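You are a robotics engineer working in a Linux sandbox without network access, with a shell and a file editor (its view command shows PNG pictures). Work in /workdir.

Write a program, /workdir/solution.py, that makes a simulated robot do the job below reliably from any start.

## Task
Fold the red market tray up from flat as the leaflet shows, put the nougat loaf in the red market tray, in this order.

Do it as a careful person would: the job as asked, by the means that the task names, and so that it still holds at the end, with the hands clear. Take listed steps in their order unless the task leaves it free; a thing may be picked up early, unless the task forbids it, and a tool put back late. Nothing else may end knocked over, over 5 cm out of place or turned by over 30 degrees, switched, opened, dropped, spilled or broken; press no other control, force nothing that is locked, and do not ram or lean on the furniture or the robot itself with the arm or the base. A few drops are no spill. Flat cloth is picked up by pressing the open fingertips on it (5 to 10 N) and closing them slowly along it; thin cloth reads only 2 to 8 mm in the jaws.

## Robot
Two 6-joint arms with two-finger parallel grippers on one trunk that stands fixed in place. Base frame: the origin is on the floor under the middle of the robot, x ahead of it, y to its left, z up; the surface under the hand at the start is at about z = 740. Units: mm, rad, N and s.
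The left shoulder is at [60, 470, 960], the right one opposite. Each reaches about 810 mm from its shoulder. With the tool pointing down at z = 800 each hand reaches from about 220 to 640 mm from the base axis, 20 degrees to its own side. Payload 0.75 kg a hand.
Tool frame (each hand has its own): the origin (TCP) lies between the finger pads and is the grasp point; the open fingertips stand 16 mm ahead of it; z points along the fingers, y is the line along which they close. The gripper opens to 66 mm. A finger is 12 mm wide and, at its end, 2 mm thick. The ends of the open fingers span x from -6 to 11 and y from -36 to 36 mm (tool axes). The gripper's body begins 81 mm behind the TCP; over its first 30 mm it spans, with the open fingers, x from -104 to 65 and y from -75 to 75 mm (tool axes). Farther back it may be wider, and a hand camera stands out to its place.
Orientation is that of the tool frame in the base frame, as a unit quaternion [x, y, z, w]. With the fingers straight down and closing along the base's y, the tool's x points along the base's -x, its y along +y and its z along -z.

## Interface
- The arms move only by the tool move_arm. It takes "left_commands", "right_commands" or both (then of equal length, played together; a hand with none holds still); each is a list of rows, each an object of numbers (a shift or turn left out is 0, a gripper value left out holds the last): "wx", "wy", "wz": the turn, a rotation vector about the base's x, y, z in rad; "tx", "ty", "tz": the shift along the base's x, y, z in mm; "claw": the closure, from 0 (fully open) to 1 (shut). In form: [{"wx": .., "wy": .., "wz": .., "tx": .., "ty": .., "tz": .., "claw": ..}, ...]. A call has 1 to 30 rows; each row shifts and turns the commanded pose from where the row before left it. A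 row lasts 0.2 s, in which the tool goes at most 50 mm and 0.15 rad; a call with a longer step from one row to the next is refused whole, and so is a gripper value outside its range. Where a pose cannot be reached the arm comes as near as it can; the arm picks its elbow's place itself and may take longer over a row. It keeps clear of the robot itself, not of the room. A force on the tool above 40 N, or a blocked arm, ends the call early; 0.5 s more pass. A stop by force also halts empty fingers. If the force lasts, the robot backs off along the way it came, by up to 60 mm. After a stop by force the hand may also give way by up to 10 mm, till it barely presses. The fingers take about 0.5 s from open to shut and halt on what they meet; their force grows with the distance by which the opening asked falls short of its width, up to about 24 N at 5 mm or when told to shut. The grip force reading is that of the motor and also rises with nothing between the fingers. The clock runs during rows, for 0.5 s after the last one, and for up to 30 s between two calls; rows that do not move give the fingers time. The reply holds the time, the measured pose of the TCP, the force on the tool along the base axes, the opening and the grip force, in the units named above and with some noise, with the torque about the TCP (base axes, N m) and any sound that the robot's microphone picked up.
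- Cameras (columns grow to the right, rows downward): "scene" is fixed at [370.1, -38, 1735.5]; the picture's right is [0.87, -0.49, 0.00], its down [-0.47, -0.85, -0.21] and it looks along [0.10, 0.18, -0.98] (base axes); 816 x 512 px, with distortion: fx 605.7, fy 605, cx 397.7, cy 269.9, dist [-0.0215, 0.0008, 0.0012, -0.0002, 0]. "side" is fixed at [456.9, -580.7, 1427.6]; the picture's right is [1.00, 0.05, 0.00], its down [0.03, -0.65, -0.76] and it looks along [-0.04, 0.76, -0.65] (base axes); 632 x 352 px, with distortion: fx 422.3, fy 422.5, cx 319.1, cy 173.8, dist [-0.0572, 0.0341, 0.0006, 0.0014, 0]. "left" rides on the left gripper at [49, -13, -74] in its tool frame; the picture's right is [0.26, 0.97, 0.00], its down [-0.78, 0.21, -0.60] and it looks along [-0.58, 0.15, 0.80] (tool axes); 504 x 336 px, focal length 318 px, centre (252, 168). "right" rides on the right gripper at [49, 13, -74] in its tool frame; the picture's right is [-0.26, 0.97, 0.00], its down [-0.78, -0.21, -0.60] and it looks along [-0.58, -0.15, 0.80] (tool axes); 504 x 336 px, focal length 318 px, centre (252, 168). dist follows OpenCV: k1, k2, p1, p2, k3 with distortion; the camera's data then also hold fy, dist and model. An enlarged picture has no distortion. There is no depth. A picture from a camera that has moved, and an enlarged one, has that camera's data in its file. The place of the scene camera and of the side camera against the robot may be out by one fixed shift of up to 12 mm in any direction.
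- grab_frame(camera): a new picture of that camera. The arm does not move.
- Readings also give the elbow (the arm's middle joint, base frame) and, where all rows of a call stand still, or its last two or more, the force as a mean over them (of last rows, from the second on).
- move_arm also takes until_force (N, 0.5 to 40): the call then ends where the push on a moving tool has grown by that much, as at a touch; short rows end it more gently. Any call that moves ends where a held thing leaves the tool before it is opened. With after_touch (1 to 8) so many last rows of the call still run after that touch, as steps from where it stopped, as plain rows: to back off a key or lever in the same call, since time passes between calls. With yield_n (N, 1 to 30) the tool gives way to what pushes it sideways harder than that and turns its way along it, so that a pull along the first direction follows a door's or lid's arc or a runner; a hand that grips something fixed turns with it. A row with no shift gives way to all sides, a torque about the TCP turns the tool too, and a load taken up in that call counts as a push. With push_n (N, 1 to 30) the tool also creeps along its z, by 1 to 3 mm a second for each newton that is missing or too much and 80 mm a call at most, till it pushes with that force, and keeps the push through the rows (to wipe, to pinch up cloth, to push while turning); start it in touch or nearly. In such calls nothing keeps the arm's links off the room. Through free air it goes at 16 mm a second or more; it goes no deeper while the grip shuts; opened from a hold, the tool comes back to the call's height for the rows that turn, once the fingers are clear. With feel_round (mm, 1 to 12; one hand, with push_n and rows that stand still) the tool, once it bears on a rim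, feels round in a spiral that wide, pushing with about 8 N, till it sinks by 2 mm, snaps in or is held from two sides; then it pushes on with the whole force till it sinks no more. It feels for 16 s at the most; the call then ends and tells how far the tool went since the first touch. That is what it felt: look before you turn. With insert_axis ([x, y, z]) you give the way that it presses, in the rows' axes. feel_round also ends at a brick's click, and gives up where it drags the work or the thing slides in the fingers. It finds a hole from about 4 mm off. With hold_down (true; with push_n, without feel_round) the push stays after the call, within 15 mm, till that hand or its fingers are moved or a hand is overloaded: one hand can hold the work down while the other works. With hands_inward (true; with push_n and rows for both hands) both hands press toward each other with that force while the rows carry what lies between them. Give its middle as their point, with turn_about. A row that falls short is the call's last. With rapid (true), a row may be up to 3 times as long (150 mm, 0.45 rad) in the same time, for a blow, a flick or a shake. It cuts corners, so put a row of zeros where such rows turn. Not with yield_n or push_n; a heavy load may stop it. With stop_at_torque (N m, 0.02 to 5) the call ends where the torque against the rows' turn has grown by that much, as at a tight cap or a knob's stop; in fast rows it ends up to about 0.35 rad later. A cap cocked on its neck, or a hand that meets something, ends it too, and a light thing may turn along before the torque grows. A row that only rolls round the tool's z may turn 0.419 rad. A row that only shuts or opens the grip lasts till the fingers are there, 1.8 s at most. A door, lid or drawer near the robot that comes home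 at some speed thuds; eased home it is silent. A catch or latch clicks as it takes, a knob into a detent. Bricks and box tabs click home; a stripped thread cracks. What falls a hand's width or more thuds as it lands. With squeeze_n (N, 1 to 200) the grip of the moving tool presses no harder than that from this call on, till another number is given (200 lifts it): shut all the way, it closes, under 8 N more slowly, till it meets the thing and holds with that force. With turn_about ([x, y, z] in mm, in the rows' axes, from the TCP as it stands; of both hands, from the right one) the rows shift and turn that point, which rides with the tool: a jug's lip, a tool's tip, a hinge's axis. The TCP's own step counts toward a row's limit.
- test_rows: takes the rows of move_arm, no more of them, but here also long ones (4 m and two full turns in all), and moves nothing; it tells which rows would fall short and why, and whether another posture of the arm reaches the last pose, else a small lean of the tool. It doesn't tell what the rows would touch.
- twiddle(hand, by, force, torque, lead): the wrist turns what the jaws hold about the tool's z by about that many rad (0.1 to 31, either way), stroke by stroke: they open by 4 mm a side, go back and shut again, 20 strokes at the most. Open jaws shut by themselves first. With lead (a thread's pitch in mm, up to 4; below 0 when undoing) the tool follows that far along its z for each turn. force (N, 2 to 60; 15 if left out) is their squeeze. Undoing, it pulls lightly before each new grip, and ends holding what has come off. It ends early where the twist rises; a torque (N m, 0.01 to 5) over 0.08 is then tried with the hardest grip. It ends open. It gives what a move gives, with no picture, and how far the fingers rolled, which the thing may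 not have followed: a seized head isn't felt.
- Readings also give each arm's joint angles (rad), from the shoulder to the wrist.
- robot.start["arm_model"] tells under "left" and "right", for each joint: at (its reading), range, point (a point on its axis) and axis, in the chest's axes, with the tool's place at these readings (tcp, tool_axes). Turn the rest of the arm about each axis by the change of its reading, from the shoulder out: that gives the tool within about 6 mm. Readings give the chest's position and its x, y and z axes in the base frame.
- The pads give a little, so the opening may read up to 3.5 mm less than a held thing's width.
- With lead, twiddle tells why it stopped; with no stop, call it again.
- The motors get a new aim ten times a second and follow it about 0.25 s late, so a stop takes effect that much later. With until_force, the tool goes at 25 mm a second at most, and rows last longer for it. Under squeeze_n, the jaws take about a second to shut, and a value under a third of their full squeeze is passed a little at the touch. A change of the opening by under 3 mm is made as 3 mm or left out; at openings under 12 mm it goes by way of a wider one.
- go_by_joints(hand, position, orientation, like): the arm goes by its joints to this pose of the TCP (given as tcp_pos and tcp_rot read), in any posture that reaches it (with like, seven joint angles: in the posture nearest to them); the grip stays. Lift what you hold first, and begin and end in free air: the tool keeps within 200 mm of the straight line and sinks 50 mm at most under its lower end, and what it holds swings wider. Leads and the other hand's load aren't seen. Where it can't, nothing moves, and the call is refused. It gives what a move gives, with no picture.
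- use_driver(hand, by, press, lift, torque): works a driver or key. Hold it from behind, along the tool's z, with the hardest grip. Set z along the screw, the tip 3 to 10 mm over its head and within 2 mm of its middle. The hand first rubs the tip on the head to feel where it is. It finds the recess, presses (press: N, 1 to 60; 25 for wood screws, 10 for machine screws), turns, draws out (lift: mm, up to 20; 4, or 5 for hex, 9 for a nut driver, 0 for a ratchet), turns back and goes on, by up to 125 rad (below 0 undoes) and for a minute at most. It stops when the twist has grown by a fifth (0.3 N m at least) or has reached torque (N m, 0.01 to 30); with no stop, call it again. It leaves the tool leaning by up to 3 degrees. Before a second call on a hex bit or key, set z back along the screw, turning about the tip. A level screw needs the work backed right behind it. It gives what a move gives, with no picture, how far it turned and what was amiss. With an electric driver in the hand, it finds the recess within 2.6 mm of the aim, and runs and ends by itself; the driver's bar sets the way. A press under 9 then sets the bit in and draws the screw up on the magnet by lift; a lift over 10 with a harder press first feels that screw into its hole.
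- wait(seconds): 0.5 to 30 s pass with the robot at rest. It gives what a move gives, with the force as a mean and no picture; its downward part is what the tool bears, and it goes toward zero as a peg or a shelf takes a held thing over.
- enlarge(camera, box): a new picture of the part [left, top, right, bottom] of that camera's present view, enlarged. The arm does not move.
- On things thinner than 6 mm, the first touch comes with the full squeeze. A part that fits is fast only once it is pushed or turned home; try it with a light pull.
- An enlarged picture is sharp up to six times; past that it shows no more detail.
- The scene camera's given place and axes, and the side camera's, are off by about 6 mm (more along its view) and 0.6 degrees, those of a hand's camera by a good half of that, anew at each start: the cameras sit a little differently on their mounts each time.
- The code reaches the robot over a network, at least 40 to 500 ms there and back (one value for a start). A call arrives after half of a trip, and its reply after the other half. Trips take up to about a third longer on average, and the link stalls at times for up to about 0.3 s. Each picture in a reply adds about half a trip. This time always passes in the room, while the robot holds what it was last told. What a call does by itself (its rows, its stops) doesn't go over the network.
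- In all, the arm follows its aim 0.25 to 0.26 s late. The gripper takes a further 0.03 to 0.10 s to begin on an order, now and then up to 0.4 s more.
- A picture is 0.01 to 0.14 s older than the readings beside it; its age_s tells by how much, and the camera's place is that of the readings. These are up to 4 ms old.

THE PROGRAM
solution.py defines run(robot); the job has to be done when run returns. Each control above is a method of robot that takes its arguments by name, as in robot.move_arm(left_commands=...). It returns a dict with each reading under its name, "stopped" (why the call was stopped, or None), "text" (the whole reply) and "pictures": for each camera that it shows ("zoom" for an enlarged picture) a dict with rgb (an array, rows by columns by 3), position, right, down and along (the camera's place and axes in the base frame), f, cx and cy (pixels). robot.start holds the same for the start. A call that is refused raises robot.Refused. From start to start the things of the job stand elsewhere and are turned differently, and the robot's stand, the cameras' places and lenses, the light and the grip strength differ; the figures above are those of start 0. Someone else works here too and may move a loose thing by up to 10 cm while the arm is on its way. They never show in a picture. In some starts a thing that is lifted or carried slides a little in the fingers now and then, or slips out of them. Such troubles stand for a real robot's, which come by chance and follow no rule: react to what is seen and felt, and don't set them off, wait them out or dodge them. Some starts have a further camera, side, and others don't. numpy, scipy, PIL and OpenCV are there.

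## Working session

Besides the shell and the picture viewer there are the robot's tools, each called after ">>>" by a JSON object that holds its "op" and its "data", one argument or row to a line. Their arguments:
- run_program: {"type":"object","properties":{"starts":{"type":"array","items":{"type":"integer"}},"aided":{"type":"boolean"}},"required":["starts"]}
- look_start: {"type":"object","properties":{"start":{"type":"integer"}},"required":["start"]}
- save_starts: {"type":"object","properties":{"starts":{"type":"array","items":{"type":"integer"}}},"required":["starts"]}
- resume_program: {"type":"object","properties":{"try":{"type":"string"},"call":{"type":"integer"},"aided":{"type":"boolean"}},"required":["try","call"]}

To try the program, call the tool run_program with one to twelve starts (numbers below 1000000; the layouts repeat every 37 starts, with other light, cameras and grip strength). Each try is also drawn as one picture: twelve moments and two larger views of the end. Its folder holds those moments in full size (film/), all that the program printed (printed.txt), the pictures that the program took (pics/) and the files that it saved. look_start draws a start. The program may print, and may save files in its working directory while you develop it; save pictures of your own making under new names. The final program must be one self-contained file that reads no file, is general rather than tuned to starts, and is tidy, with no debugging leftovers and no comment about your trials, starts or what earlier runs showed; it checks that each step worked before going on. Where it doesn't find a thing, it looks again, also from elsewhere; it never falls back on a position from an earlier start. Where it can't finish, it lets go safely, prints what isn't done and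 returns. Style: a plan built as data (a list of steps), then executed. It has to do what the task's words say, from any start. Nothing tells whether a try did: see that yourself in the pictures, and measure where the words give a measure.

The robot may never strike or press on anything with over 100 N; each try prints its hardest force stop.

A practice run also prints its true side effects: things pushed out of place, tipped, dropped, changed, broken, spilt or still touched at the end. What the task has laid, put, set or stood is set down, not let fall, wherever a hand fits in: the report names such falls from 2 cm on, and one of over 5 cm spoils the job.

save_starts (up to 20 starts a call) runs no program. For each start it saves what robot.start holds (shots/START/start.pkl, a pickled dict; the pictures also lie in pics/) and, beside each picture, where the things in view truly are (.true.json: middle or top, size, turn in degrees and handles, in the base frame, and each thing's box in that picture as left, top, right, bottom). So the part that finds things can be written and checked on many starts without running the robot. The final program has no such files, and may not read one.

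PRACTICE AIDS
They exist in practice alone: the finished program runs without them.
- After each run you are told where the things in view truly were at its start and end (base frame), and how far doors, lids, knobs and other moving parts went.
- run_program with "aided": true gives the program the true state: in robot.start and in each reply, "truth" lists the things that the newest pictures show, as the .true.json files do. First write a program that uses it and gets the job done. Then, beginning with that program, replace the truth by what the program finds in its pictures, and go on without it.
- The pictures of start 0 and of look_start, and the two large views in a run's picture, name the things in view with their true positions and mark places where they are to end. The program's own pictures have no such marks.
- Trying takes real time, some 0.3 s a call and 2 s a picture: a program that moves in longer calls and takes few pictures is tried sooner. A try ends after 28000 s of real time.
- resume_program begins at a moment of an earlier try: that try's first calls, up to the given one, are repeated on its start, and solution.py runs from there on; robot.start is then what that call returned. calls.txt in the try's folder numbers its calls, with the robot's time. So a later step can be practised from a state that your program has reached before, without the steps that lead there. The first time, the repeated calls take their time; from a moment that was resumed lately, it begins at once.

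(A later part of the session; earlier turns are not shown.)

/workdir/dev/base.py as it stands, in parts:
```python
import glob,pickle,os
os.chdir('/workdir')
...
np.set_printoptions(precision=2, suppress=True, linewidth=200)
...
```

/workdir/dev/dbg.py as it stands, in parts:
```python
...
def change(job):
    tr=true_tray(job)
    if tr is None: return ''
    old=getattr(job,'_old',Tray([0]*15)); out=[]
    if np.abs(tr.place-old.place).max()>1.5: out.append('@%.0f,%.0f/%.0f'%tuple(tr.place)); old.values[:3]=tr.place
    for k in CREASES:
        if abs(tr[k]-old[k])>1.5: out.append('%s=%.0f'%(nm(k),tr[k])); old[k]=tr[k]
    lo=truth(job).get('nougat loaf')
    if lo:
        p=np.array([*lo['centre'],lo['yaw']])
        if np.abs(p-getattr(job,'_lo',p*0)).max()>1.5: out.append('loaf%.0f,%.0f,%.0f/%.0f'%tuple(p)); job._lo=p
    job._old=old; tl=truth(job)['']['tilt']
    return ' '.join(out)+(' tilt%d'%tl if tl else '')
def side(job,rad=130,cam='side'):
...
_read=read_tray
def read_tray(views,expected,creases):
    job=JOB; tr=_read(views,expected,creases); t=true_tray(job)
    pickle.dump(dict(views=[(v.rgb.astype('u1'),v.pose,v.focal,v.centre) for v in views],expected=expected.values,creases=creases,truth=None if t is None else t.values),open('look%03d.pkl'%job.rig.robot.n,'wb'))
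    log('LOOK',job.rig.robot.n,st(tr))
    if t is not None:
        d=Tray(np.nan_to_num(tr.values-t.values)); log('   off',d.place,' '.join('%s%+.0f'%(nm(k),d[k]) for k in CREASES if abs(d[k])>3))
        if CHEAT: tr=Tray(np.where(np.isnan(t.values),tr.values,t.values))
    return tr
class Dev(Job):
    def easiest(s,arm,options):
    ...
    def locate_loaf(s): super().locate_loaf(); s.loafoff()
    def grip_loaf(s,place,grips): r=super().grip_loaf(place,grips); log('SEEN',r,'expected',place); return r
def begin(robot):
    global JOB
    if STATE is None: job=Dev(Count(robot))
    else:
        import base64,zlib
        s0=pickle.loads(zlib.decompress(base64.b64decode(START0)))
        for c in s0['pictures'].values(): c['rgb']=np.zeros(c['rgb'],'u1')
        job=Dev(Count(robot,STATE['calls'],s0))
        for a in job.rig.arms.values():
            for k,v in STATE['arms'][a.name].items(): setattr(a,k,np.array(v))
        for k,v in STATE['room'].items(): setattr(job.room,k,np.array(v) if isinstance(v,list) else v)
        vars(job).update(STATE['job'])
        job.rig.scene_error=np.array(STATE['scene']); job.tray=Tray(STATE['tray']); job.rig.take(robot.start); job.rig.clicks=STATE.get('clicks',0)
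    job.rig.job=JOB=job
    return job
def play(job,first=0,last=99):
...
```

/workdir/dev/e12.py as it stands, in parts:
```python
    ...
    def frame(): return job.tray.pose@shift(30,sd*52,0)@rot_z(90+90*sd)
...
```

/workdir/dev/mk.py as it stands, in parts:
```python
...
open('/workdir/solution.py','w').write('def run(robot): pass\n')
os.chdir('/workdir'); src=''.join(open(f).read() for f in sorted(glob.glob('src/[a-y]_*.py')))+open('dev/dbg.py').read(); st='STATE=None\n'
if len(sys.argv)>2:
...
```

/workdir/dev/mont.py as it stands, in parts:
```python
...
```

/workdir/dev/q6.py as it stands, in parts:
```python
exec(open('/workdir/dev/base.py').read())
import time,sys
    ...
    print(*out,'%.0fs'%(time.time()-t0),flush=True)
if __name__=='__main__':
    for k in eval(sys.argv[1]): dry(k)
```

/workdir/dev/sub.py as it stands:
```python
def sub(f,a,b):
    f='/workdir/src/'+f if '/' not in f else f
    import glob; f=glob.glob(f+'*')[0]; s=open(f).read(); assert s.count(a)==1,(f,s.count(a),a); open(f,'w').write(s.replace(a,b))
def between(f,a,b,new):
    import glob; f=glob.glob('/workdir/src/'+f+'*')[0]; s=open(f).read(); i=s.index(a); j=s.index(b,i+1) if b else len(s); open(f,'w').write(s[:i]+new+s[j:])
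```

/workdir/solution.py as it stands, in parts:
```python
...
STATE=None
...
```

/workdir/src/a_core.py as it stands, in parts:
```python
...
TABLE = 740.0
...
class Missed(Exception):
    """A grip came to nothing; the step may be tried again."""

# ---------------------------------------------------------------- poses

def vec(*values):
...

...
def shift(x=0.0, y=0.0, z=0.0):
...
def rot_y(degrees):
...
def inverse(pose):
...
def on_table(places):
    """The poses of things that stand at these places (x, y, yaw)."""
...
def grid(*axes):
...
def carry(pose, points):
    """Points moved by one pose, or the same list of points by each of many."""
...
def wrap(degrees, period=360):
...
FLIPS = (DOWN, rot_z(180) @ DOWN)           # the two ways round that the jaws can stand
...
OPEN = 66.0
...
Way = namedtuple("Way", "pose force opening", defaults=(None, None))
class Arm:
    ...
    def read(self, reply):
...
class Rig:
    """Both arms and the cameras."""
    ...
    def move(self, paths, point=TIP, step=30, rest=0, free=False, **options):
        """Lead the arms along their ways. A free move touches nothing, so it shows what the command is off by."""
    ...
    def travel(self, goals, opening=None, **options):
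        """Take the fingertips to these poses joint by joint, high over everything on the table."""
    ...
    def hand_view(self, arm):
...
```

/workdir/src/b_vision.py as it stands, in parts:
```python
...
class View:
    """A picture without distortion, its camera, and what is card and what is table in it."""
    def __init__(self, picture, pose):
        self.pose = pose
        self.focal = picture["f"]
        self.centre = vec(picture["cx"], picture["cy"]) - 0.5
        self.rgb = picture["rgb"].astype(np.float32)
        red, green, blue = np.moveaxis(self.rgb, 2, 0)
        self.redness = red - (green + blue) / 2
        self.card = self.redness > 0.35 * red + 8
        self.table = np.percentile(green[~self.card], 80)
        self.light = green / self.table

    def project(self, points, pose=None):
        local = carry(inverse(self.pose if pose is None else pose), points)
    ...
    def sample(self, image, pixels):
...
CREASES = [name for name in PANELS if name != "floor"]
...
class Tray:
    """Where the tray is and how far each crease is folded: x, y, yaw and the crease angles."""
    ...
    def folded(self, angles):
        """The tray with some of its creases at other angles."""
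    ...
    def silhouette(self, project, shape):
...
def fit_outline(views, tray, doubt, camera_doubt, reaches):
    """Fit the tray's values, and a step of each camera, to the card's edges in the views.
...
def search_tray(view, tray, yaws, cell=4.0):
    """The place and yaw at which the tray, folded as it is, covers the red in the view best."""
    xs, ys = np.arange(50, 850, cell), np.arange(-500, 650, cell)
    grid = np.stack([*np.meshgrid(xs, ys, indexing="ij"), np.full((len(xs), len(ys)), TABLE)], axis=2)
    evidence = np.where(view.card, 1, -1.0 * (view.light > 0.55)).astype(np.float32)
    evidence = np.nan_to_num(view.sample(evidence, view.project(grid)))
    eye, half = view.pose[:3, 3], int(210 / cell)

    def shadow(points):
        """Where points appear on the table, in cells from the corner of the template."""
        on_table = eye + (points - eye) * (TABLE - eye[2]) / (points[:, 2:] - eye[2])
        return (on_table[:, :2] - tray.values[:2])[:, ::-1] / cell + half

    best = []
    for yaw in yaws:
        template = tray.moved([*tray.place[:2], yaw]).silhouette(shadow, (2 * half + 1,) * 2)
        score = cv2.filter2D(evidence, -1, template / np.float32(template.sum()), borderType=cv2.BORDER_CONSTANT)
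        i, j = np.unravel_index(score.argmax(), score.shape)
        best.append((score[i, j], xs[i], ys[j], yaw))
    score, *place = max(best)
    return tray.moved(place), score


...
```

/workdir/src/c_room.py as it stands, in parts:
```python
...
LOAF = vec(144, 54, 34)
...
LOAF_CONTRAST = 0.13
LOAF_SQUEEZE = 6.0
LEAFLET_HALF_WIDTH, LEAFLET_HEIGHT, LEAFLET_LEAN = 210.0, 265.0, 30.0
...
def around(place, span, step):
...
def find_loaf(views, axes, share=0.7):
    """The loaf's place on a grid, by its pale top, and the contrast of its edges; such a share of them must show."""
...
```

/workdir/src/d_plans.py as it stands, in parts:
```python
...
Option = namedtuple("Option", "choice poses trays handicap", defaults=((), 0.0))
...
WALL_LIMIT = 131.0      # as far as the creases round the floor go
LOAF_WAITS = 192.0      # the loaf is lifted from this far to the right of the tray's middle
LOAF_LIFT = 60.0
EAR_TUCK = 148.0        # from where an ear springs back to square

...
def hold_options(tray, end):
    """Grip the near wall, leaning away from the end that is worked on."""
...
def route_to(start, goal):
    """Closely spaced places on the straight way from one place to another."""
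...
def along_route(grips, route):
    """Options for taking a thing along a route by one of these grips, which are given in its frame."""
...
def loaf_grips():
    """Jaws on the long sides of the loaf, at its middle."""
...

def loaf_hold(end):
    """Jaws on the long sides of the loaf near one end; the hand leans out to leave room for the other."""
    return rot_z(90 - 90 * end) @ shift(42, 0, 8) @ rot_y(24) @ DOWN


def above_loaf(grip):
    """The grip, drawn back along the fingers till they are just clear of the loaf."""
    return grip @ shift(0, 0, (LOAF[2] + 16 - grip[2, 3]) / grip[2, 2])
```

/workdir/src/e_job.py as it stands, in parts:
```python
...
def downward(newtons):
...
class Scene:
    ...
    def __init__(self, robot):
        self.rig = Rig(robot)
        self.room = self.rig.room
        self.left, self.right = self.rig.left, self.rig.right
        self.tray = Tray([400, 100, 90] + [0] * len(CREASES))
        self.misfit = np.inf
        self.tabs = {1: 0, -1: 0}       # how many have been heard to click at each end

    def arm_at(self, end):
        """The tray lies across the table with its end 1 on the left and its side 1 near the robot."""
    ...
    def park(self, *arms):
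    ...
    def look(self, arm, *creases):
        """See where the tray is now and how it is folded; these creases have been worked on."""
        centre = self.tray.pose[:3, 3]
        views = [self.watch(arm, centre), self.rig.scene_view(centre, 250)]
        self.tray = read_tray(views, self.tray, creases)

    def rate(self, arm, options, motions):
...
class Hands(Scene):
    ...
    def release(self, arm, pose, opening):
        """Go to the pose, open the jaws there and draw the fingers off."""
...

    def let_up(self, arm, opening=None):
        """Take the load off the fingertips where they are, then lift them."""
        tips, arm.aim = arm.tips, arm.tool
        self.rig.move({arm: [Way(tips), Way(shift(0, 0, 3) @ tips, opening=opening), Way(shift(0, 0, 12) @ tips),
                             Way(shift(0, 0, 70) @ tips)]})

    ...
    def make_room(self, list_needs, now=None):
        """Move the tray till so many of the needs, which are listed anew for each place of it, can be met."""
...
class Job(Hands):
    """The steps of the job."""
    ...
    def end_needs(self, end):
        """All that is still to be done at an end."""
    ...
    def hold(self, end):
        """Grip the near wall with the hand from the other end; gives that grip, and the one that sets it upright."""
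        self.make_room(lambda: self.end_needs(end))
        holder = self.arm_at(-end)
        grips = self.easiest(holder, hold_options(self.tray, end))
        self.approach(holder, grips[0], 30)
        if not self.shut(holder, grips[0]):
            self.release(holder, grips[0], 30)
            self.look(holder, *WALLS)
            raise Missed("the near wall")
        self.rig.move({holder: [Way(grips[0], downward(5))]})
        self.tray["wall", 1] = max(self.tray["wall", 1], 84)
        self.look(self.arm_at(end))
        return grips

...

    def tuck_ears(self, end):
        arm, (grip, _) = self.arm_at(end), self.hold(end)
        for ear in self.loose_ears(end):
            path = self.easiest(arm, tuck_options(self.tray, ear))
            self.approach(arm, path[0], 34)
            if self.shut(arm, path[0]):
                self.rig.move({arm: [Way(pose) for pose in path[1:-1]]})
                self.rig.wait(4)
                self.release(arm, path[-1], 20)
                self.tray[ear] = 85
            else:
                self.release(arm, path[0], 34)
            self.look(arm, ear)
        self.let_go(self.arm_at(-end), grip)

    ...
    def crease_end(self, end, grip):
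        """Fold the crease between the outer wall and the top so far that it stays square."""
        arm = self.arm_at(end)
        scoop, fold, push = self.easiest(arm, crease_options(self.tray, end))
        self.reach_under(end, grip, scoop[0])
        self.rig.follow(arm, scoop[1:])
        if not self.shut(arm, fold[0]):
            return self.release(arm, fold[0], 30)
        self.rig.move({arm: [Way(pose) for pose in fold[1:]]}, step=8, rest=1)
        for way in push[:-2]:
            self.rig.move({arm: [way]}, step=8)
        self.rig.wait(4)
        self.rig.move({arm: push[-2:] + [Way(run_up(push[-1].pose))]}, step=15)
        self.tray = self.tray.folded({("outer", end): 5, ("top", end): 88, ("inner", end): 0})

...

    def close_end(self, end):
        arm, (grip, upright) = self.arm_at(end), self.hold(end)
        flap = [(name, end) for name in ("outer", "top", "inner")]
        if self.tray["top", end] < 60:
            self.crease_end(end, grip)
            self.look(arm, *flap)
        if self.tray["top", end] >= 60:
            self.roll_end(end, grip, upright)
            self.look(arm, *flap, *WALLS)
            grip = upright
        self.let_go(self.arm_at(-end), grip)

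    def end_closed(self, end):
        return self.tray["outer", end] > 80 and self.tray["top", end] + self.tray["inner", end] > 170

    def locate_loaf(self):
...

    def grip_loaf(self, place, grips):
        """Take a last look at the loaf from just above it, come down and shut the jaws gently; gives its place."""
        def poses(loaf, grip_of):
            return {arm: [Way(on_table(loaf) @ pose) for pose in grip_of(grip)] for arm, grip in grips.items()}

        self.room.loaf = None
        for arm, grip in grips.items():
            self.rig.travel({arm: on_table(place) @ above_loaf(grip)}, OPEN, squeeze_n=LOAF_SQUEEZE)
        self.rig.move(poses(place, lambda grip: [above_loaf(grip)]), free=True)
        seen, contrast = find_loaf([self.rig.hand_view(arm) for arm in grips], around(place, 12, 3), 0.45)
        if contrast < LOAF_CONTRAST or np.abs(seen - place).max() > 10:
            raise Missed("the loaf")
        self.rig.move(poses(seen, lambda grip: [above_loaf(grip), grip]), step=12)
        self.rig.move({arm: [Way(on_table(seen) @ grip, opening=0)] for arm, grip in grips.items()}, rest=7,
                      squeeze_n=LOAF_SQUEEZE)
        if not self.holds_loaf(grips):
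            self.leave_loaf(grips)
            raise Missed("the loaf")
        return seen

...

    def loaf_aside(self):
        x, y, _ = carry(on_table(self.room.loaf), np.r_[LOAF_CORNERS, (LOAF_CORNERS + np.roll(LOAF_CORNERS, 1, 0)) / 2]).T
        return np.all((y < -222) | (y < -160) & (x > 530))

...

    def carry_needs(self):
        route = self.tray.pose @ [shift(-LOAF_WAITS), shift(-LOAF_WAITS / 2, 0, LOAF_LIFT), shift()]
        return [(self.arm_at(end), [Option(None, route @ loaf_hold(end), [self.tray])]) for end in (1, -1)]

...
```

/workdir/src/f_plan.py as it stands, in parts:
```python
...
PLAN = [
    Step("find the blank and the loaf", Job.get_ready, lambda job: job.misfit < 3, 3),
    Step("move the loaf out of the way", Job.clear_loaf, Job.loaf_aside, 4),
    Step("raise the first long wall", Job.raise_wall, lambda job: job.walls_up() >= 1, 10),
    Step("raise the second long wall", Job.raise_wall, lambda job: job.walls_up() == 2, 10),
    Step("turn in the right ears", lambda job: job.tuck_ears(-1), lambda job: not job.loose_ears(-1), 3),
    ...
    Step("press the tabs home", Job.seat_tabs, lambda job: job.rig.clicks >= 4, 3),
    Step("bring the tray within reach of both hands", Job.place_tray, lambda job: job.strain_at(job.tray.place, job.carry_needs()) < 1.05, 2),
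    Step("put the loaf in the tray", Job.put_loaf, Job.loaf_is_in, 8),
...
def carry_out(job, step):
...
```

```bash
cd /workdir
python3 - <<'E'
exec(open('dev/sub.py').read())
between('d_','def loaf_hold(end):','def above_loaf','''def tipped(along, x, z, angle):
    """The loaf with its left end raised by the angle and its underside, so far along, at x and z."""
    return shift(x, 0, z) @ rot_y(-angle) @ shift(-along)


# A grip that leaves no dent bears only part of the loaf, so it is walked over the tray's right end:
# first it is leant on the wall by its left end, then it is seesawed in by its right end.
LOAF_WAITS, LOAF_LEANS = -192.0, -124.5     # its middle in the tray's frame, were it lying flat
LEFT_END_GRIP = shift(54, 0, 5) @ FLIPS[1]
RIGHT_END_GRIP = shift(-54, 0, 6) @ rot_y(-11) @ FLIPS[1]
SEESAW = np.array([tipped(*row) for row in (
    (44, -91.5, 49, 25), (44, -91.5, 49, 12), (38, -90, 49, 0), (8, -85, 49, -3), (4, -85, 49, -15), (-4, -85, 49, -28),
    (-12, -85, 49, -34), (72, 10, 2, -31), (72, 40, 2, -27), (72, 62, 2, -22), (72, 66, 2, -12), (72, 71, 2, 0))])


def leaning_path(place, tray):
    """Poses of the loaf: its left end goes up, is drawn over the tray's wall and comes down on it."""
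    goal = [*carry(tray.pose, vec(LOAF_LEANS, 0, 0))[:2], tray.place[2]]
    stages = [(place, 0), (place, 15), *((stop, 30) for stop in route_to(place, goal)), (goal, 24)]
    return np.array([on_table(stop) @ tipped(-LOAF[0] / 2, -LOAF[0] / 2, 0, angle) for stop, angle in stages])


''')
sub('d_','''LOAF_WAITS = 192.0      # the loaf is lifted from this far to the right of the tray's middle
LOAF_LIFT = 60.0
''','')
between('e_','    def grip_loaf(self, place, grips):','    def loaf_aside','''    def reach_for_loaf(self, place, grip):
        """Take a last look at the loaf from just above it, come down and shut the jaws; gives its place."""
        arm, self.room.loaf = self.right, None
        self.rig.travel({arm: on_table(place) @ above_loaf(grip)}, OPEN)
        self.rig.move({arm: [Way(on_table(place) @ above_loaf(grip))]}, free=True)
        seen, contrast = find_loaf([self.rig.hand_view(arm)], around(place, 12, 3), 0.45)
        if contrast < LOAF_CONTRAST or np.abs(seen - place).max() > 10:
            raise Missed("the loaf")
        self.rig.move({arm: [Way(on_table(seen) @ pose) for pose in (above_loaf(grip), grip)]}, step=12)
        self.grip_loaf(on_table(seen) @ grip)
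        return seen

    def grip_loaf(self, pose):
        self.rig.move({self.right: [Way(pose, opening=0)]}, rest=7, squeeze_n=LOAF_SQUEEZE)
        self.check_grip()

    def check_grip(self):
        if not LOAF[1] - 13 < self.right.opening < LOAF[1] + 3:
            self.leave_loaf()
            raise Missed("the loaf")

    def leave_loaf(self):
        arm = self.right
        tips, arm.aim = arm.tips, arm.tool
        self.rig.move({arm: [Way(tips), Way(tips, opening=62), Way(tips), Way(tips), Way(shift(0, 0, 70) @ tips)]}, step=15)

    def slide_loaf(self, goal):
        arm, place, self.room.loaf = self.right, self.loaf_towards(goal[2]), None
        grip = inverse(on_table(place)) @ self.easiest(arm, along_route(loaf_grips(), route_to(place, goal)))[0]
        path = on_table(route_to(self.reach_for_loaf(place, grip), goal)) @ grip
        self.rig.move({arm: [Way(pose, downward(-2)) for pose in path]}, rest=2)
        self.leave_loaf()

    def loaf_towards(self, yaw):
        """The loaf's place, with the yaw as near to this one as its symmetry allows."""
        return vec(*self.room.loaf[:2], yaw + wrap(self.room.loaf[2] - yaw, 180))

''')
between('e_','    def carry_needs(self):','','''    def loaf_needs(self):
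        poses = self.tray.pose @ np.r_[[shift(LOAF_WAITS) @ LEFT_END_GRIP], SEESAW[::3] @ RIGHT_END_GRIP,
                                       [SEESAW[-1] @ RIGHT_END_GRIP]]
        return [(self.left, list(hold_options(self.tray, -1))), (self.right, [Option(None, poses)])]

    def walk_loaf_in(self):
        arm, bearing = self.right, downward(-1.5)
        place = self.reach_for_loaf(self.loaf_towards(self.tray.place[2]), LEFT_END_GRIP)
        leaning = leaning_path(place, self.tray) @ LEFT_END_GRIP
        self.rig.move({arm: [Way(pose, bearing) for pose in leaning]}, step=8, rest=2)
        self.check_grip()
        seesaw = self.tray.pose @ SEESAW @ RIGHT_END_GRIP
        self.rig.move({arm: [Way(leaning[-1], opening=OPEN), *map(Way, [leaning[-1]] * 3), Way(seesaw[0])]}, step=15)
        self.grip_loaf(seesaw[0])
        self.rig.move({arm: [Way(pose, bearing) for pose in seesaw[1:]] + [Way(seesaw[-1], downward(1))]}, step=8, rest=2)
        self.leave_loaf()

    def loaf_in_tray(self):
        """The loaf's x, y and yaw in the tray's frame."""
        place = self.loaf_towards(self.tray.place[2])
        return vec(*carry(inverse(self.tray.pose), on_table(place)[:3, 3])[:2], place[2] - self.tray.place[2])

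    def loaf_is_in(self):
        return np.all(np.abs(self.loaf_in_tray()) < (22, 28, 20))

    def put_loaf(self):
        """Slide the loaf up to the tray's right end or, if it is there, walk it in."""
        try:
            if np.all(np.abs(self.loaf_in_tray() - (LOAF_WAITS, 0, 0)) < (20, 30, 15)):
                _, grip = self.hold(-1)
                try:
                    self.walk_loaf_in()
                finally:
                    self.release(self.left, grip, 20)
            else:
                self.room.tray = self.tray.place
                self.slide_loaf(vec(*carry(self.tray.pose, vec(LOAF_WAITS, 0, 0))[:2], self.tray.place[2]))
        finally:
            self.room.tray = None
            self.park(self.left, self.right)
            self.locate_loaf()

    def place_tray(self):
        self.make_room(self.loaf_needs)
''')
sub('e_','''        self.make_room(lambda: self.end_needs(end))
        holder = self.arm_at(-end)
''','''        holder = self.arm_at(-end)
''')
sub('e_','''    def tuck_ears(self, end):
''','''    def tuck_ears(self, end):
        self.make_room(lambda: self.end_needs(end))
''')
sub('e_','''    def close_end(self, end):
''','''    def close_end(self, end):
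        self.make_room(lambda: self.end_needs(end))
''')
sub('f_','job.carry_needs()','job.loaf_needs()')
sub('c_','LOAF_SQUEEZE = 6.0','LOAF_SQUEEZE = 6.2')
sub('dev/dbg.py',"def grip_loaf(s,place,grips): r=super().grip_loaf(place,grips);","def reach_for_loaf(s,place,grips): r=super().reach_for_loaf(place,grips);")
sub('dev/dbg.py',"out.append('loaf%.0f,%.0f,%.0f/%.0f'%tuple(p))","out.append('loaf%.0f,%.0f,%.0f/%.0f'%tuple(p)+' t%d'%lo['tilt'])")
E
cat > dev/e38.py <<'E'
def run(robot):
    job=begin(robot); job.rig.clicks=4
    mv=Rig.move
    def slow(s,paths,*a,**k):
        who=inspect.stack(0)[1].function
        if who=='walk_loaf_in' and k.get('step')==8:
            (arm,ways),=paths.items()
            for i in range(0,len(ways),2): ok=mv(s,{arm:ways[i:i+2]},*a,**k); side(job,200)
            return ok
        return mv(s,paths,*a,**k)
    Rig.move=slow
    PLAN[11]=PLAN[11]._replace(tries=3)
    play(job,10)
E
python3 dev/mk.py e38 068 s9
```

```text
runs/068_start0/s9.state 406
```

>>> {"op": "resume_program", "data": {
  "try": "068_start0",
  "call": 406,
  "aided": true
}}

```text
start 0: the program ran to its end; ended at 1264 s after 55 calls; force stops 0; side effects: none; picture: runs/070_start0/film.png
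truly, at the start (base frame, mm): red market tray middle [428.0, 219.0, 741.0], turned 83.0 degrees; nougat loaf middle [447.0, -132.0, 757.0], turned -13.0 degrees; red market tray inside top [424.0, 219.0, 742.0], turned 83.0 degrees; red market tray left inner wall middle [408.0, 54.0, 741.0], turned to -0.0 degrees (shut 90.0, open 0.0); red market tray left wall top middle [411.0, 80.0, 741.0], turned to -0.0 degrees (shut 90.0, open 0.0); red market tray right back ear middle [368.0, 338.0, 741.0], turned to 0.0 degrees (shut 90.0, open 0.0); red market tray back wall middle [353.0, 228.0, 741.0], turned to -0.0 degrees (shut 90.0, open 0.0); red market tray left outer wall middle [414.0, 105.0, 741.0], turned to 0.0 degrees (shut 90.0, open 0.0); red market tray left back ear middle [341.0, 118.0, 741.0], turned to 0.0 degrees (shut 90.0, open 0.0); red market tray right outer wall middle [442.0, 332.0, 741.0], turned to 0.0 degrees (shut 90.0, open 0.0); red market tray right wall top middle [445.0, 358.0, 741.0], turned to -0.0 degrees (shut 90.0, open 0.0); red market tray right inner wall middle [448.0, 383.0, 741.0], turned to -0.0 degrees (shut 90.0, open 0.0); red market tray left front ear middle [488.0, 100.0, 741.0], turned to -0.0 degrees (shut 90.0, open 0.0); red market tray right front ear middle [515.0, 320.0, 741.0], turned to 0.0 degrees (shut 90.0, open 0.0); red market tray front wall middle [503.0, 210.0, 741.0], turned to -0.0 degrees (shut 90.0, open 0.0)
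truly, at the end (base frame, mm): red market tray middle [398.0, -49.0, 741.0], turned 89.0 degrees; nougat loaf middle [397.0, -51.0, 759.0], turned -90.0 degrees; red market tray inside top [394.0, -49.0, 742.0], turned 89.0 degrees; red market tray left wall top middle [397.0, -138.0, 788.0], turned to 90.2 degrees (shut 90.0, open 0.0); red market tray left back ear middle [367.0, -138.0, 763.0], turned to 89.5 degrees (shut 90.0, open 0.0); red market tray left outer wall middle [397.0, -140.0, 765.0], turned to 89.4 degrees (shut 90.0, open 0.0); red market tray left inner wall middle [397.0, -136.0, 765.0], turned to 89.6 degrees (shut 90.0, open 0.0); red market tray left front ear middle [427.0, -138.0, 763.0], turned to 89.4 degrees (shut 90.0, open 0.0); red market tray back wall middle [346.0, -49.0, 764.0], turned to 90.5 degrees (shut 90.0, open 0.0); red market tray right wall top middle [398.0, 39.0, 788.0], turned to 88.8 degrees (shut 90.0, open 0.0); red market tray right outer wall middle [398.0, 42.0, 765.0], turned to 89.4 degrees (shut 90.0, open 0.0)
truly, parts that move: red market tray left inner wall turns from 90 (shut) to 0 (open) degrees: -0 at the start, -0 to 90 on the way, 89.6 at the end; red market tray left wall top turns from 90 (shut) to 0 (open) degrees: -0 at the start, -0 to 90.4 on the way, 90.2 at the end; red market tray right back ear turns from 90 (shut) to 0 (open) degrees: 0 at the start, 0 to 89.5 on the way, 89.4 at the end; red market tray back wall turns from 90 (shut) to 0 (open) degrees: -0 at the start, -0 to 90.7 on the way, 90.5 at the end; red market tray left outer wall turns from 90 (shut) to 0 (open) degrees: 0 at the start, 0 to 90.2 on the way, 89.4 at the end; red market tray left back ear turns from 90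 (shut) to 0 (open) degrees: 0 at the start, 0 to 89.6 on the way, 89.5 at the end; red market tray right outer wall turns from 90 (shut) to 0 (open) degrees: 0 at the start, 0 to 89.8 on the way, 89.4 at the end; red market tray right wall top turns from 90 (shut) to 0 (open) degrees: -0 at the start, -0 to 88.8 on the way, 88.8 at the end
finished @398,-50/90 w+=91 e++=90 e-+=89 w-=90 e+-=89 e--=89 o+=88 t+=86 i+=92 o-=89 t-=89 i-=90
```

```bash
cd /workdir && dev/C 070 . 200; python3 dev/mont.py 070 zoom 4 400 | tail -1
```

```text
runs/070_start0/
#### STEP 10 bring the tray within reach of both hands
## saved s10 call 406 real 12 sim 0
#### STEP 11 put the loaf in the tray
 * slide_loaf right option 0 strain 0.43
   407 slow<travel  r e[-1,-1,-1] r[0,0,0] F[0,-1,2] w65.8 | @395,-50/90 w+=91 e++=89 e-+=90 w-=89 e+-=89 e--=89 o+=89 t+=89 i+=90 o-=90 t-=90 i-=90 loaf510,-241,757/-90 t0
   408 slow<reach_for_loaf  r e[-1,1,-3] r[0,0,0] F[3,-7,-3] w65.8 | 
   410 slow<reach_for_loaf  r e[0,1,1] r[0,0,0] F[0,0,1] w65.8 | 
   411 slow<grip_loaf  r e[0,2,-2] r[0,0,0] F[0,-2,4] w45.8 | loaf507,-242,757/-89 t0
SEEN [ 509.5 -245.    90. ] expected [ 509.  -244.5   90. ]
   412 slow<slide_loaf  r e[1,1,-1] r[0,0,0] F[4,-5,-7] w45.6 | loaf391,-239,758/-90 t0
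   413 slow<leave_loaf  r e[1,0,1] r[0,0,0] F[0,0,-4] w61.7 | 
   414 slow<travel  l e[1,-1,2] r[0,0,0] F[-1,-4,0] w66.0 r e[1,-1,3] r[-1,0,0] F[2,-4,-1] w65.5 | 
   416 slow<travel  r e[1,0,-2] r[0,0,0] F[0,5,-2] w65.5 | 
LOAF [ 390.5 -244.    90. ] off [-0.5 -5.   0. ] z 757.0 tilt 0
 * hold left option 0 strain 0.59
   419 slow<travel  l e[1,3,-2] r[0,0,0] F[4,5,0] w30.0 | 
   420 slow<approach  l e[-1,0,0] r[0,0,0] F[-1,-1,2] w30.0 | 
   421 slow<approach  l e[1,0,-1] r[0,0,0] F[6,3,3] w30.0 | 
   422 slow<shut  l e[-1,-1,0] r[0,0,0] F[6,3,1] w1.0 | @397,-52/90
   423 slow<hold  l e[0,-1,0] r[0,0,0] F[3,2,8] w1.0 | 
   424 slow<travel  r e[0,0,1] r[-1,0,0] F[1,-3,-2] w65.5 | 
LOOK 426 @398,-50/90 w+=91 e++=90 e-+=89 w-=90 e+-=89 e--=89 o+=88 t+=86 i+=92 o-=89 t-=89 i-=90
   off [ 0.8  1.1 -0.3] 
   428 slow<travel  r e[0,0,0] r[0,0,0] F[1,-1,2] w65.5 | 
   429 slow<reach_for_loaf  r e[0,1,0] r[0,0,0] F[-4,4,0] w65.5 | 
   431 slow<reach_for_loaf  r e[-2,2,-1] r[0,0,0] F[-1,1,1] w65.5 | 
   432 slow<grip_loaf  r e[0,1,-2] r[0,0,0] F[2,-2,3] w46.1 | 
SEEN [ 392. -241.   90.] expected [ 390.5 -244.    90. ]
   433 slow<walk_loaf_in  r e[0,0,-1] r[0,0,0] F[3,-5,-5] w45.1 | loaf392,-247,775/-90 t15
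   435 slow<walk_loaf_in  r e[-1,0,-2] r[0,0,0] F[-4,5,0] w45.1 | loaf392,-246,790/-90 t29
   437 slow<walk_loaf_in  r e[-2,-1,-1] r[0,0,-1] F[-3,4,-1] w45.1 | loaf395,-220,791/-91 t30
   439 slow<walk_loaf_in  r e[-1,0,0] r[0,0,-1] F[-3,4,1] w45.1 | loaf396,-193,791/-91 t30
   441 slow<walk_loaf_in  r e[-1,0,1] r[0,0,-1] F[-4,5,1] w45.1 | loaf396,-188,785/-91 t25
   443 slow<walk_loaf_in  r e[0,0,0] r[0,0,0] F[1,-2,2] w66.0 | 
   444 slow<grip_loaf  r e[-1,2,-2] r[1,0,0] F[0,1,1] w46.3 | 
   445 slow<walk_loaf_in  r e[-1,-1,0] r[0,0,-1] F[1,-1,-6] w45.4 | loaf397,-177,806/-91 t0
   447 slow<walk_loaf_in  r e[-1,-2,2] r[0,0,0] F[-4,5,1] w45.4 | loaf397,-134,806/-90 t16
   449 slow<walk_loaf_in  r e[-3,-2,2] r[0,1,0] F[-8,5,0] w45.4 | loaf398,-118,797/-89 t35
   451 slow<walk_loaf_in  r e[-3,-2,1] r[0,0,0] F[-6,5,0] w45.4 | loaf399,-68,790/-90 t28
   453 slow<walk_loaf_in  r e[-1,0,-2] r[0,0,0] F[7,-5,-6] w45.4 | loaf397,-50,771/-90 t10
   455 slow<walk_loaf_in  r e[-1,0,0] r[0,0,0] F[0,0,5] w45.4 | loaf397,-51,759/-90 t0
   457 slow<leave_loaf  r e[-2,-1,-1] r[0,0,0] F[-1,0,-3] w62.2 | 
   458 slow<release  l e[1,0,-2] r[0,0,0] F[-5,-4,-3] w19.9 | 
   460 slow<travel  l e[0,-2,2] r[0,0,0] F[-1,-5,0] w66.0 r e[-1,-1,3] r[0,0,0] F[1,-4,0] w66.0 | 
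LOAF [395.  -54.5  90. ] off [-2.  -3.5  0. ] z 759.0 tilt 0
## saved s11 call 461 real 143 sim 1263
/workdir/runs/070_start0/ 15
```

View /workdir/dev/a.png

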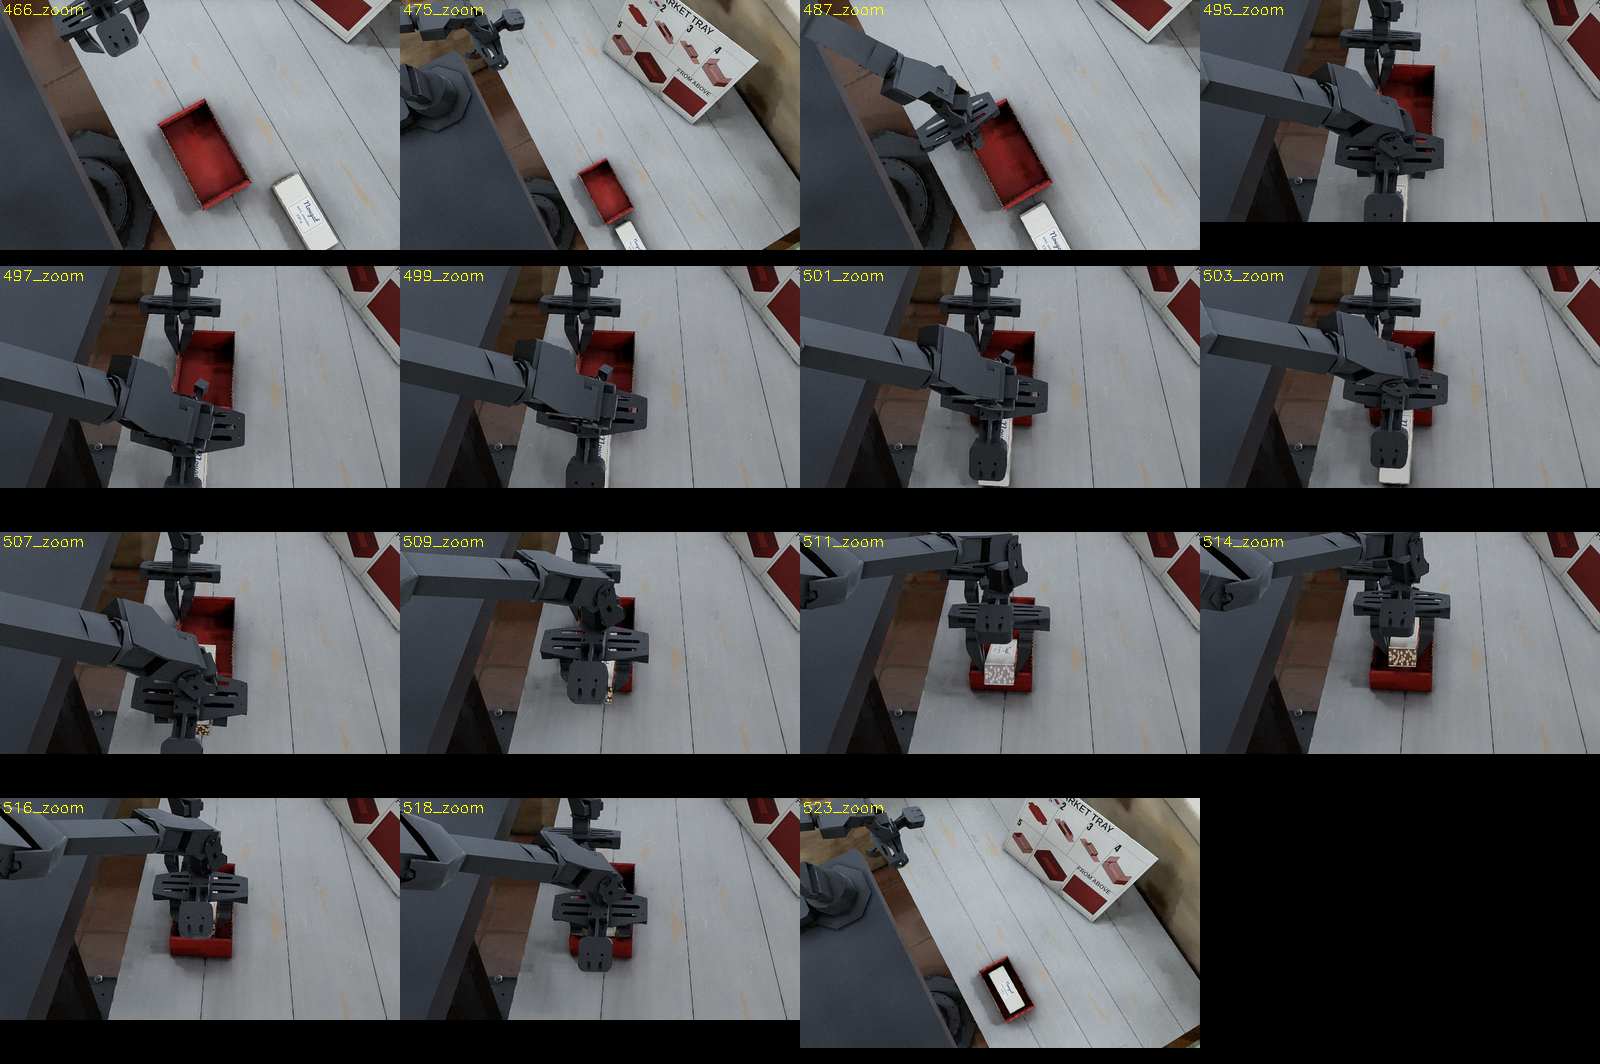

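```bash
cd /workdir
python3 - <<'E'
exec(open('dev/sub.py').read())
sub('b_','''        self.light = green / self.table
''','''        self.light = green / self.table
        self.evidence = np.where(self.card, 1, -1.0 * (self.light > 0.55)).astype(np.float32)
''')
sub('b_','''    grid = np.stack([*np.meshgrid(xs, ys, indexing="ij"), np.full((len(xs), len(ys)), TABLE)], axis=2)
    evidence = np.where(view.card, 1, -1.0 * (view.light > 0.55)).astype(np.float32)
    evidence = np.nan_to_num(view.sample(evidence, view.project(grid)))
''','''    evidence = np.nan_to_num(view.sample(view.evidence, view.project(grid(xs, ys, [TABLE])[:, :, 0])))
''')
sub('b_','''        on_table = eye + (points - eye) * (TABLE - eye[2]) / (points[:, 2:] - eye[2])
        return (on_table[:, :2]''','''        cast = eye + (points - eye) * (TABLE - eye[2]) / (points[:, 2:] - eye[2])
        return (cast[:, :2]''')
between('b_','def read_tray(','# ------','''def read_tray(views, expected, before, creases):
    """The tray as the views show it, the last of them from above.

    These creases have been worked on: they may be as expected, as they were before, or in between."""
    doubt = np.r_[6, 6, 3, [15 if name in creases else 2 for name in CREASES]]
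    changed = any(abs(expected[name] - before[name]) > 15 for name in creases)
    found = []
    for share in (0, 0.5, 1) if changed else (0,):
        guess = expected.folded({name: expected[name] + share * (before[name] - expected[name]) for name in creases})
        guess, _ = search_tray(views[-1], guess, guess.place[2] + np.arange(-40, 41, 4))
        tray = fit_outline(views, guess, doubt, (1, 0.002), (16, 12, 8, 5, 3, 3)).tray
        cover = sum(view.evidence[tray.silhouette(view.project, view.card.shape) > 0].sum() for view in views)
        found.append((cover * (1 - 0.004 * share), tray))
    return max(found, key=lambda entry: entry[0])[1]


''')
sub('e_','''        self.tray = read_tray(views, self.tray, creases)
''','''        self.seen = read_tray(views, self.tray, self.seen, creases)
        self.tray = self.seen.folded({})
''')
sub('e_','''        self.misfit = np.inf
''','''        self.seen = self.tray.folded({})       # as it was at the last look
        self.misfit = np.inf
''')
sub('dev/dbg.py','''def read_tray(views,expected,creases):
    job=JOB; tr=_read(views,expected,creases)''','''def read_tray(views,expected,before,creases):
    job=JOB; tr=_read(views,expected,before,creases)''')
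sub('dev/dbg.py','expected=expected.values,','expected=expected.values,before=before.values,')
sub('dev/dbg.py',"job.tray=Tray(STATE['tray']);","job.tray=Tray(STATE['tray']); job.seen=job.tray.folded({});")
E
cat > dev/v2.py <<'E'
exec(open('/workdir/dev/base.py').read())
import sys,time
def nm(k): return k[0][0]+''.join('+-'[i<0] for i in k[1:])
def load(f):
    d=pickle.load(open(f,'rb')); d['V']=[View(dict(rgb=r,f=fo,cx=c[0]+.5,cy=c[1]+.5),p) for r,p,fo,c in d['views']]; return d
if __name__=='__main__':
  for run in sys.argv[1:]:
    prev=None
    for f in sorted(glob.glob(f'runs/{run}*/look*.pkl')):
        d=load(f); E=Tray(d['expected']); T=Tray(d['truth']); B=Tray(d['before']) if 'before' in d else prev or E
        t0=time.time(); R=read_tray(d['V'],E,B,d['creases']); D=Tray(np.nan_to_num(R.values-T.values)); prev=Tray(np.where(np.isnan(T.values),R.values,T.values))
        print(f[5:].replace('/look',' ')[:-4],D.place.round(1),' '.join('%s%+.0f(%.0f)'%(nm(k),D[k],T[k]) for k in CREASES if abs(D[k])>4),'| exp',' '.join('%s%.0f/%.0f'%(nm(k),E[k],T[k]) for k in d['creases'] if abs(E[k]-T[k])>10),'%.1fs'%(time.time()-t0))
E
python3 dev/v2.py 055 058 059 060
```

```text
055_start0 064 [ 0.2 -0.8  0.3]  | exp  0.4s
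055_start0 075 [-0.2  1.  -0.4]  | exp  0.5s
055_start0 085 [-0.1  0.2 -0.1]  | exp  1.8s
055_start0 096 [0.  0.2 0.4]  | exp e+-24/10 1.5s
055_start0 110 [-0.2  0.5  0.1]  | exp  1.3s
055_start0 121 [ 0.2 -1.1  0.3]  | exp  0.4s
055_start0 132 [ 0.   0.  -0.4]  | exp  1.4s
055_start0 143 [ 0.6 -1.  -0.3] e-++17(-1) | exp e++24/12 1.7s
055_start0 153 [ 0.9 -0.9 -0.1]  | exp  0.7s
055_start0 162 [-2.  -0.2  0.1]  | exp  0.7s
055_start0 171 [ 0.3  0.1 -0.4] w+-9(83) | exp  0.6s
055_start0 183 [ 1.  -0.1  0.2]  | exp  1.2s
055_start0 194 [0.7 0.5 0.1] e--+6(85) | exp  1.3s
055_start0 199 [-1.4 -0.6  0.1]  | exp  0.4s
055_start0 208 [-1.   0.1 -0.2]  | exp  0.4s
055_start0 217 [-1.  -0.6  0.1] w+-7(83) | exp  0.7s
055_start0 229 [-0.6 -0.1  0.1]  | exp  2.0s
055_start0 240 [-1.4 -0.3 -0.2]  | exp  2.0s
055_start0 245 [ 0.1  1.3 -0.3]  | exp  0.7s
055_start0 254 [-1.2 -0.6 -0.2] w+-7(84) | exp  0.7s
055_start0 272 [-0.4  1.9 -0.1] t++38(-0) i+-37(32) | exp o+21/8 t+88/-0 i+-21/32 2.0s
055_start0 277 [0.  1.2 0.4]  | exp  0.7s
055_start0 286 [-1.4 -0.6  0.1] w+-8(84) | exp  0.7s
055_start0 298 [-1.3  0.2  0.3]  | exp  0.7s
055_start0 303 [-0.1  1.1  0.3]  | exp  0.7s
055_start0 312 [-0.5 -0.1 -0.2] w+-7(83) | exp  0.7s
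055_start0 324 [-1.2 -0.9  0.4] t+-5(1) | exp  0.7s
055_start0 329 [0.  1.1 0.4]  | exp  0.7s
055_start0 338 [-0.7 -0.2 -0.2] w+-7(84) | exp  0.7s
055_start0 351 [-1.2 -0.   0.2] t+-4(1) i++6(41) | exp  0.7s
055_start0 356 [-0.1  1.2  0.2]  | exp  0.6s
058_start0 254 [-1.  -0.9  0.3]  | exp  0.4s
058_start0 276 [-0.4 -0.2 -0. ] t++4(75) i+-5(2) | exp o+5/17 t+88/75 1.5s
058_start0 312 [-1.2 -0.8 -0.4] t+-14(84) | exp  1.3s
059_start0 317 [-1.4 -0.9  0.1]  | exp  0.7s
059_start0 326 [-0.9 -0.1 -0.4]  | exp  0.6s
059_start0 335 [ 0.3  0.6 -0. ]  | exp  0.7s
059_start0 357 [0.1 2.1 0.5] t--14(77) i-+18(2) | exp t-88/77 2.1s
059_start0 391 [ 1.1 -0.9  0.1] e--+5(85) t-+11(72) i-+56(38) | exp o-89/52 t-86/72 i-94/38 2.0s
059_start0 396 [-1.4  0.6  0.2]  | exp  0.5s
059_start0 405 [ 0.5  0.9 -0.1]  | exp  0.6s
059_start0 437 [-2.1 -1.9 -0.1] e--+5(85) t-+11(72) i-+56(38) | exp o-89/52 t-86/72 i-94/38 1.5s
059_start0 442 [-1.7  0.3 -0.2]  | exp  0.7s
059_start0 451 [ 0.   0.6 -0. ]  | exp  0.7s
059_start0 483 [ 0.7  0.3 -0.4] e--+5(85) t--9(71) i-+16(39) | exp o-89/52 t-86/71 i-94/39 2.0s
059_start0 488 [-0.8 -0.1 -0. ]  | exp  0.6s
059_start0 497 [ 0.4  0.1 -0.1]  | exp  0.7s
059_start0 529 [-0.5 -0.6 -0.1] e--+5(85) t--13(71) i-+15(39) | exp o-89/52 t-86/71 i-94/39 1.6s
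059_start0 534 [-1.7 -0.2 -0.5]  | exp  0.6s
060_start0 326 [-1.4  0.8 -0.3]  | exp  0.4s
060_start0 335 [ 0.5  1.5 -0.3]  | exp  0.6s
060_start0 357 [0.3 0.3 0.1] t-+5(76) | exp t-88/76 2.0s
060_start0 391 [-0.2 -0.3  0. ] t--5(90) | exp  1.9s
060_start0 396 [-0.3 -0.4 -0.2]  | exp  0.4s
```

```bash
cd /workdir && python3 - <<'E'
exec(open('dev/sub.py').read())
sub('e_','''        if self.tray["top", end] < 60:
            self.crease_end(end, grip)
            self.look(arm, *flap)
        if self.tray["top", end] >= 60:
''','''        if not self.end_creased(end):
            self.crease_end(end, grip)
            self.look(arm, *flap)
        if self.end_creased(end):
''')
sub('e_','''    def end_closed(self, end):
        return self.tray["outer", end] > 80 and self.tray["top", end] + self.tray["inner", end] > 170
''','''    def end_creased(self, end):
        return self.tray["top", end] + self.tray["inner", end] > 55

    def end_closed(self, end):
        return self.tray["outer", end] > 80 and self.tray["top", end] + self.tray["inner", end] > 140
''')
sub('e_','self.tray.folded({("outer", end): 5, ("top", end): 88, ("inner", end): 0})','self.tray.folded({("outer", end): 12, ("top", end): 76, ("inner", end): 2})')
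sub('e_','''    def let_up(self, arm, opening=None):''','''    def withdraw(self):
        """Open both jaws where they are and take the hands away."""
        for arm in (self.right, self.left):
            self.let_up(arm, min(OPEN, arm.opening + 16))
        self.park(self.left, self.right)

    def let_up(self, arm, opening=None):''')
E
cat > src/z_run.py <<'E'


def run(robot):
    job = Job(robot)
    for number, step in enumerate(PLAN):
        try:
            carry_out(job, step)
        except (Failed, robot.Refused) as trouble:
            print(f"Could not {step.name}: {trouble}.")
            print("Not done:", "; ".join(later.name for later in PLAN[number:]))
            return job.withdraw()
    print("The tray is folded and the loaf lies in it.")
E
python3 dev/mk.py 'play(job)'
```

```text
(no output)
```

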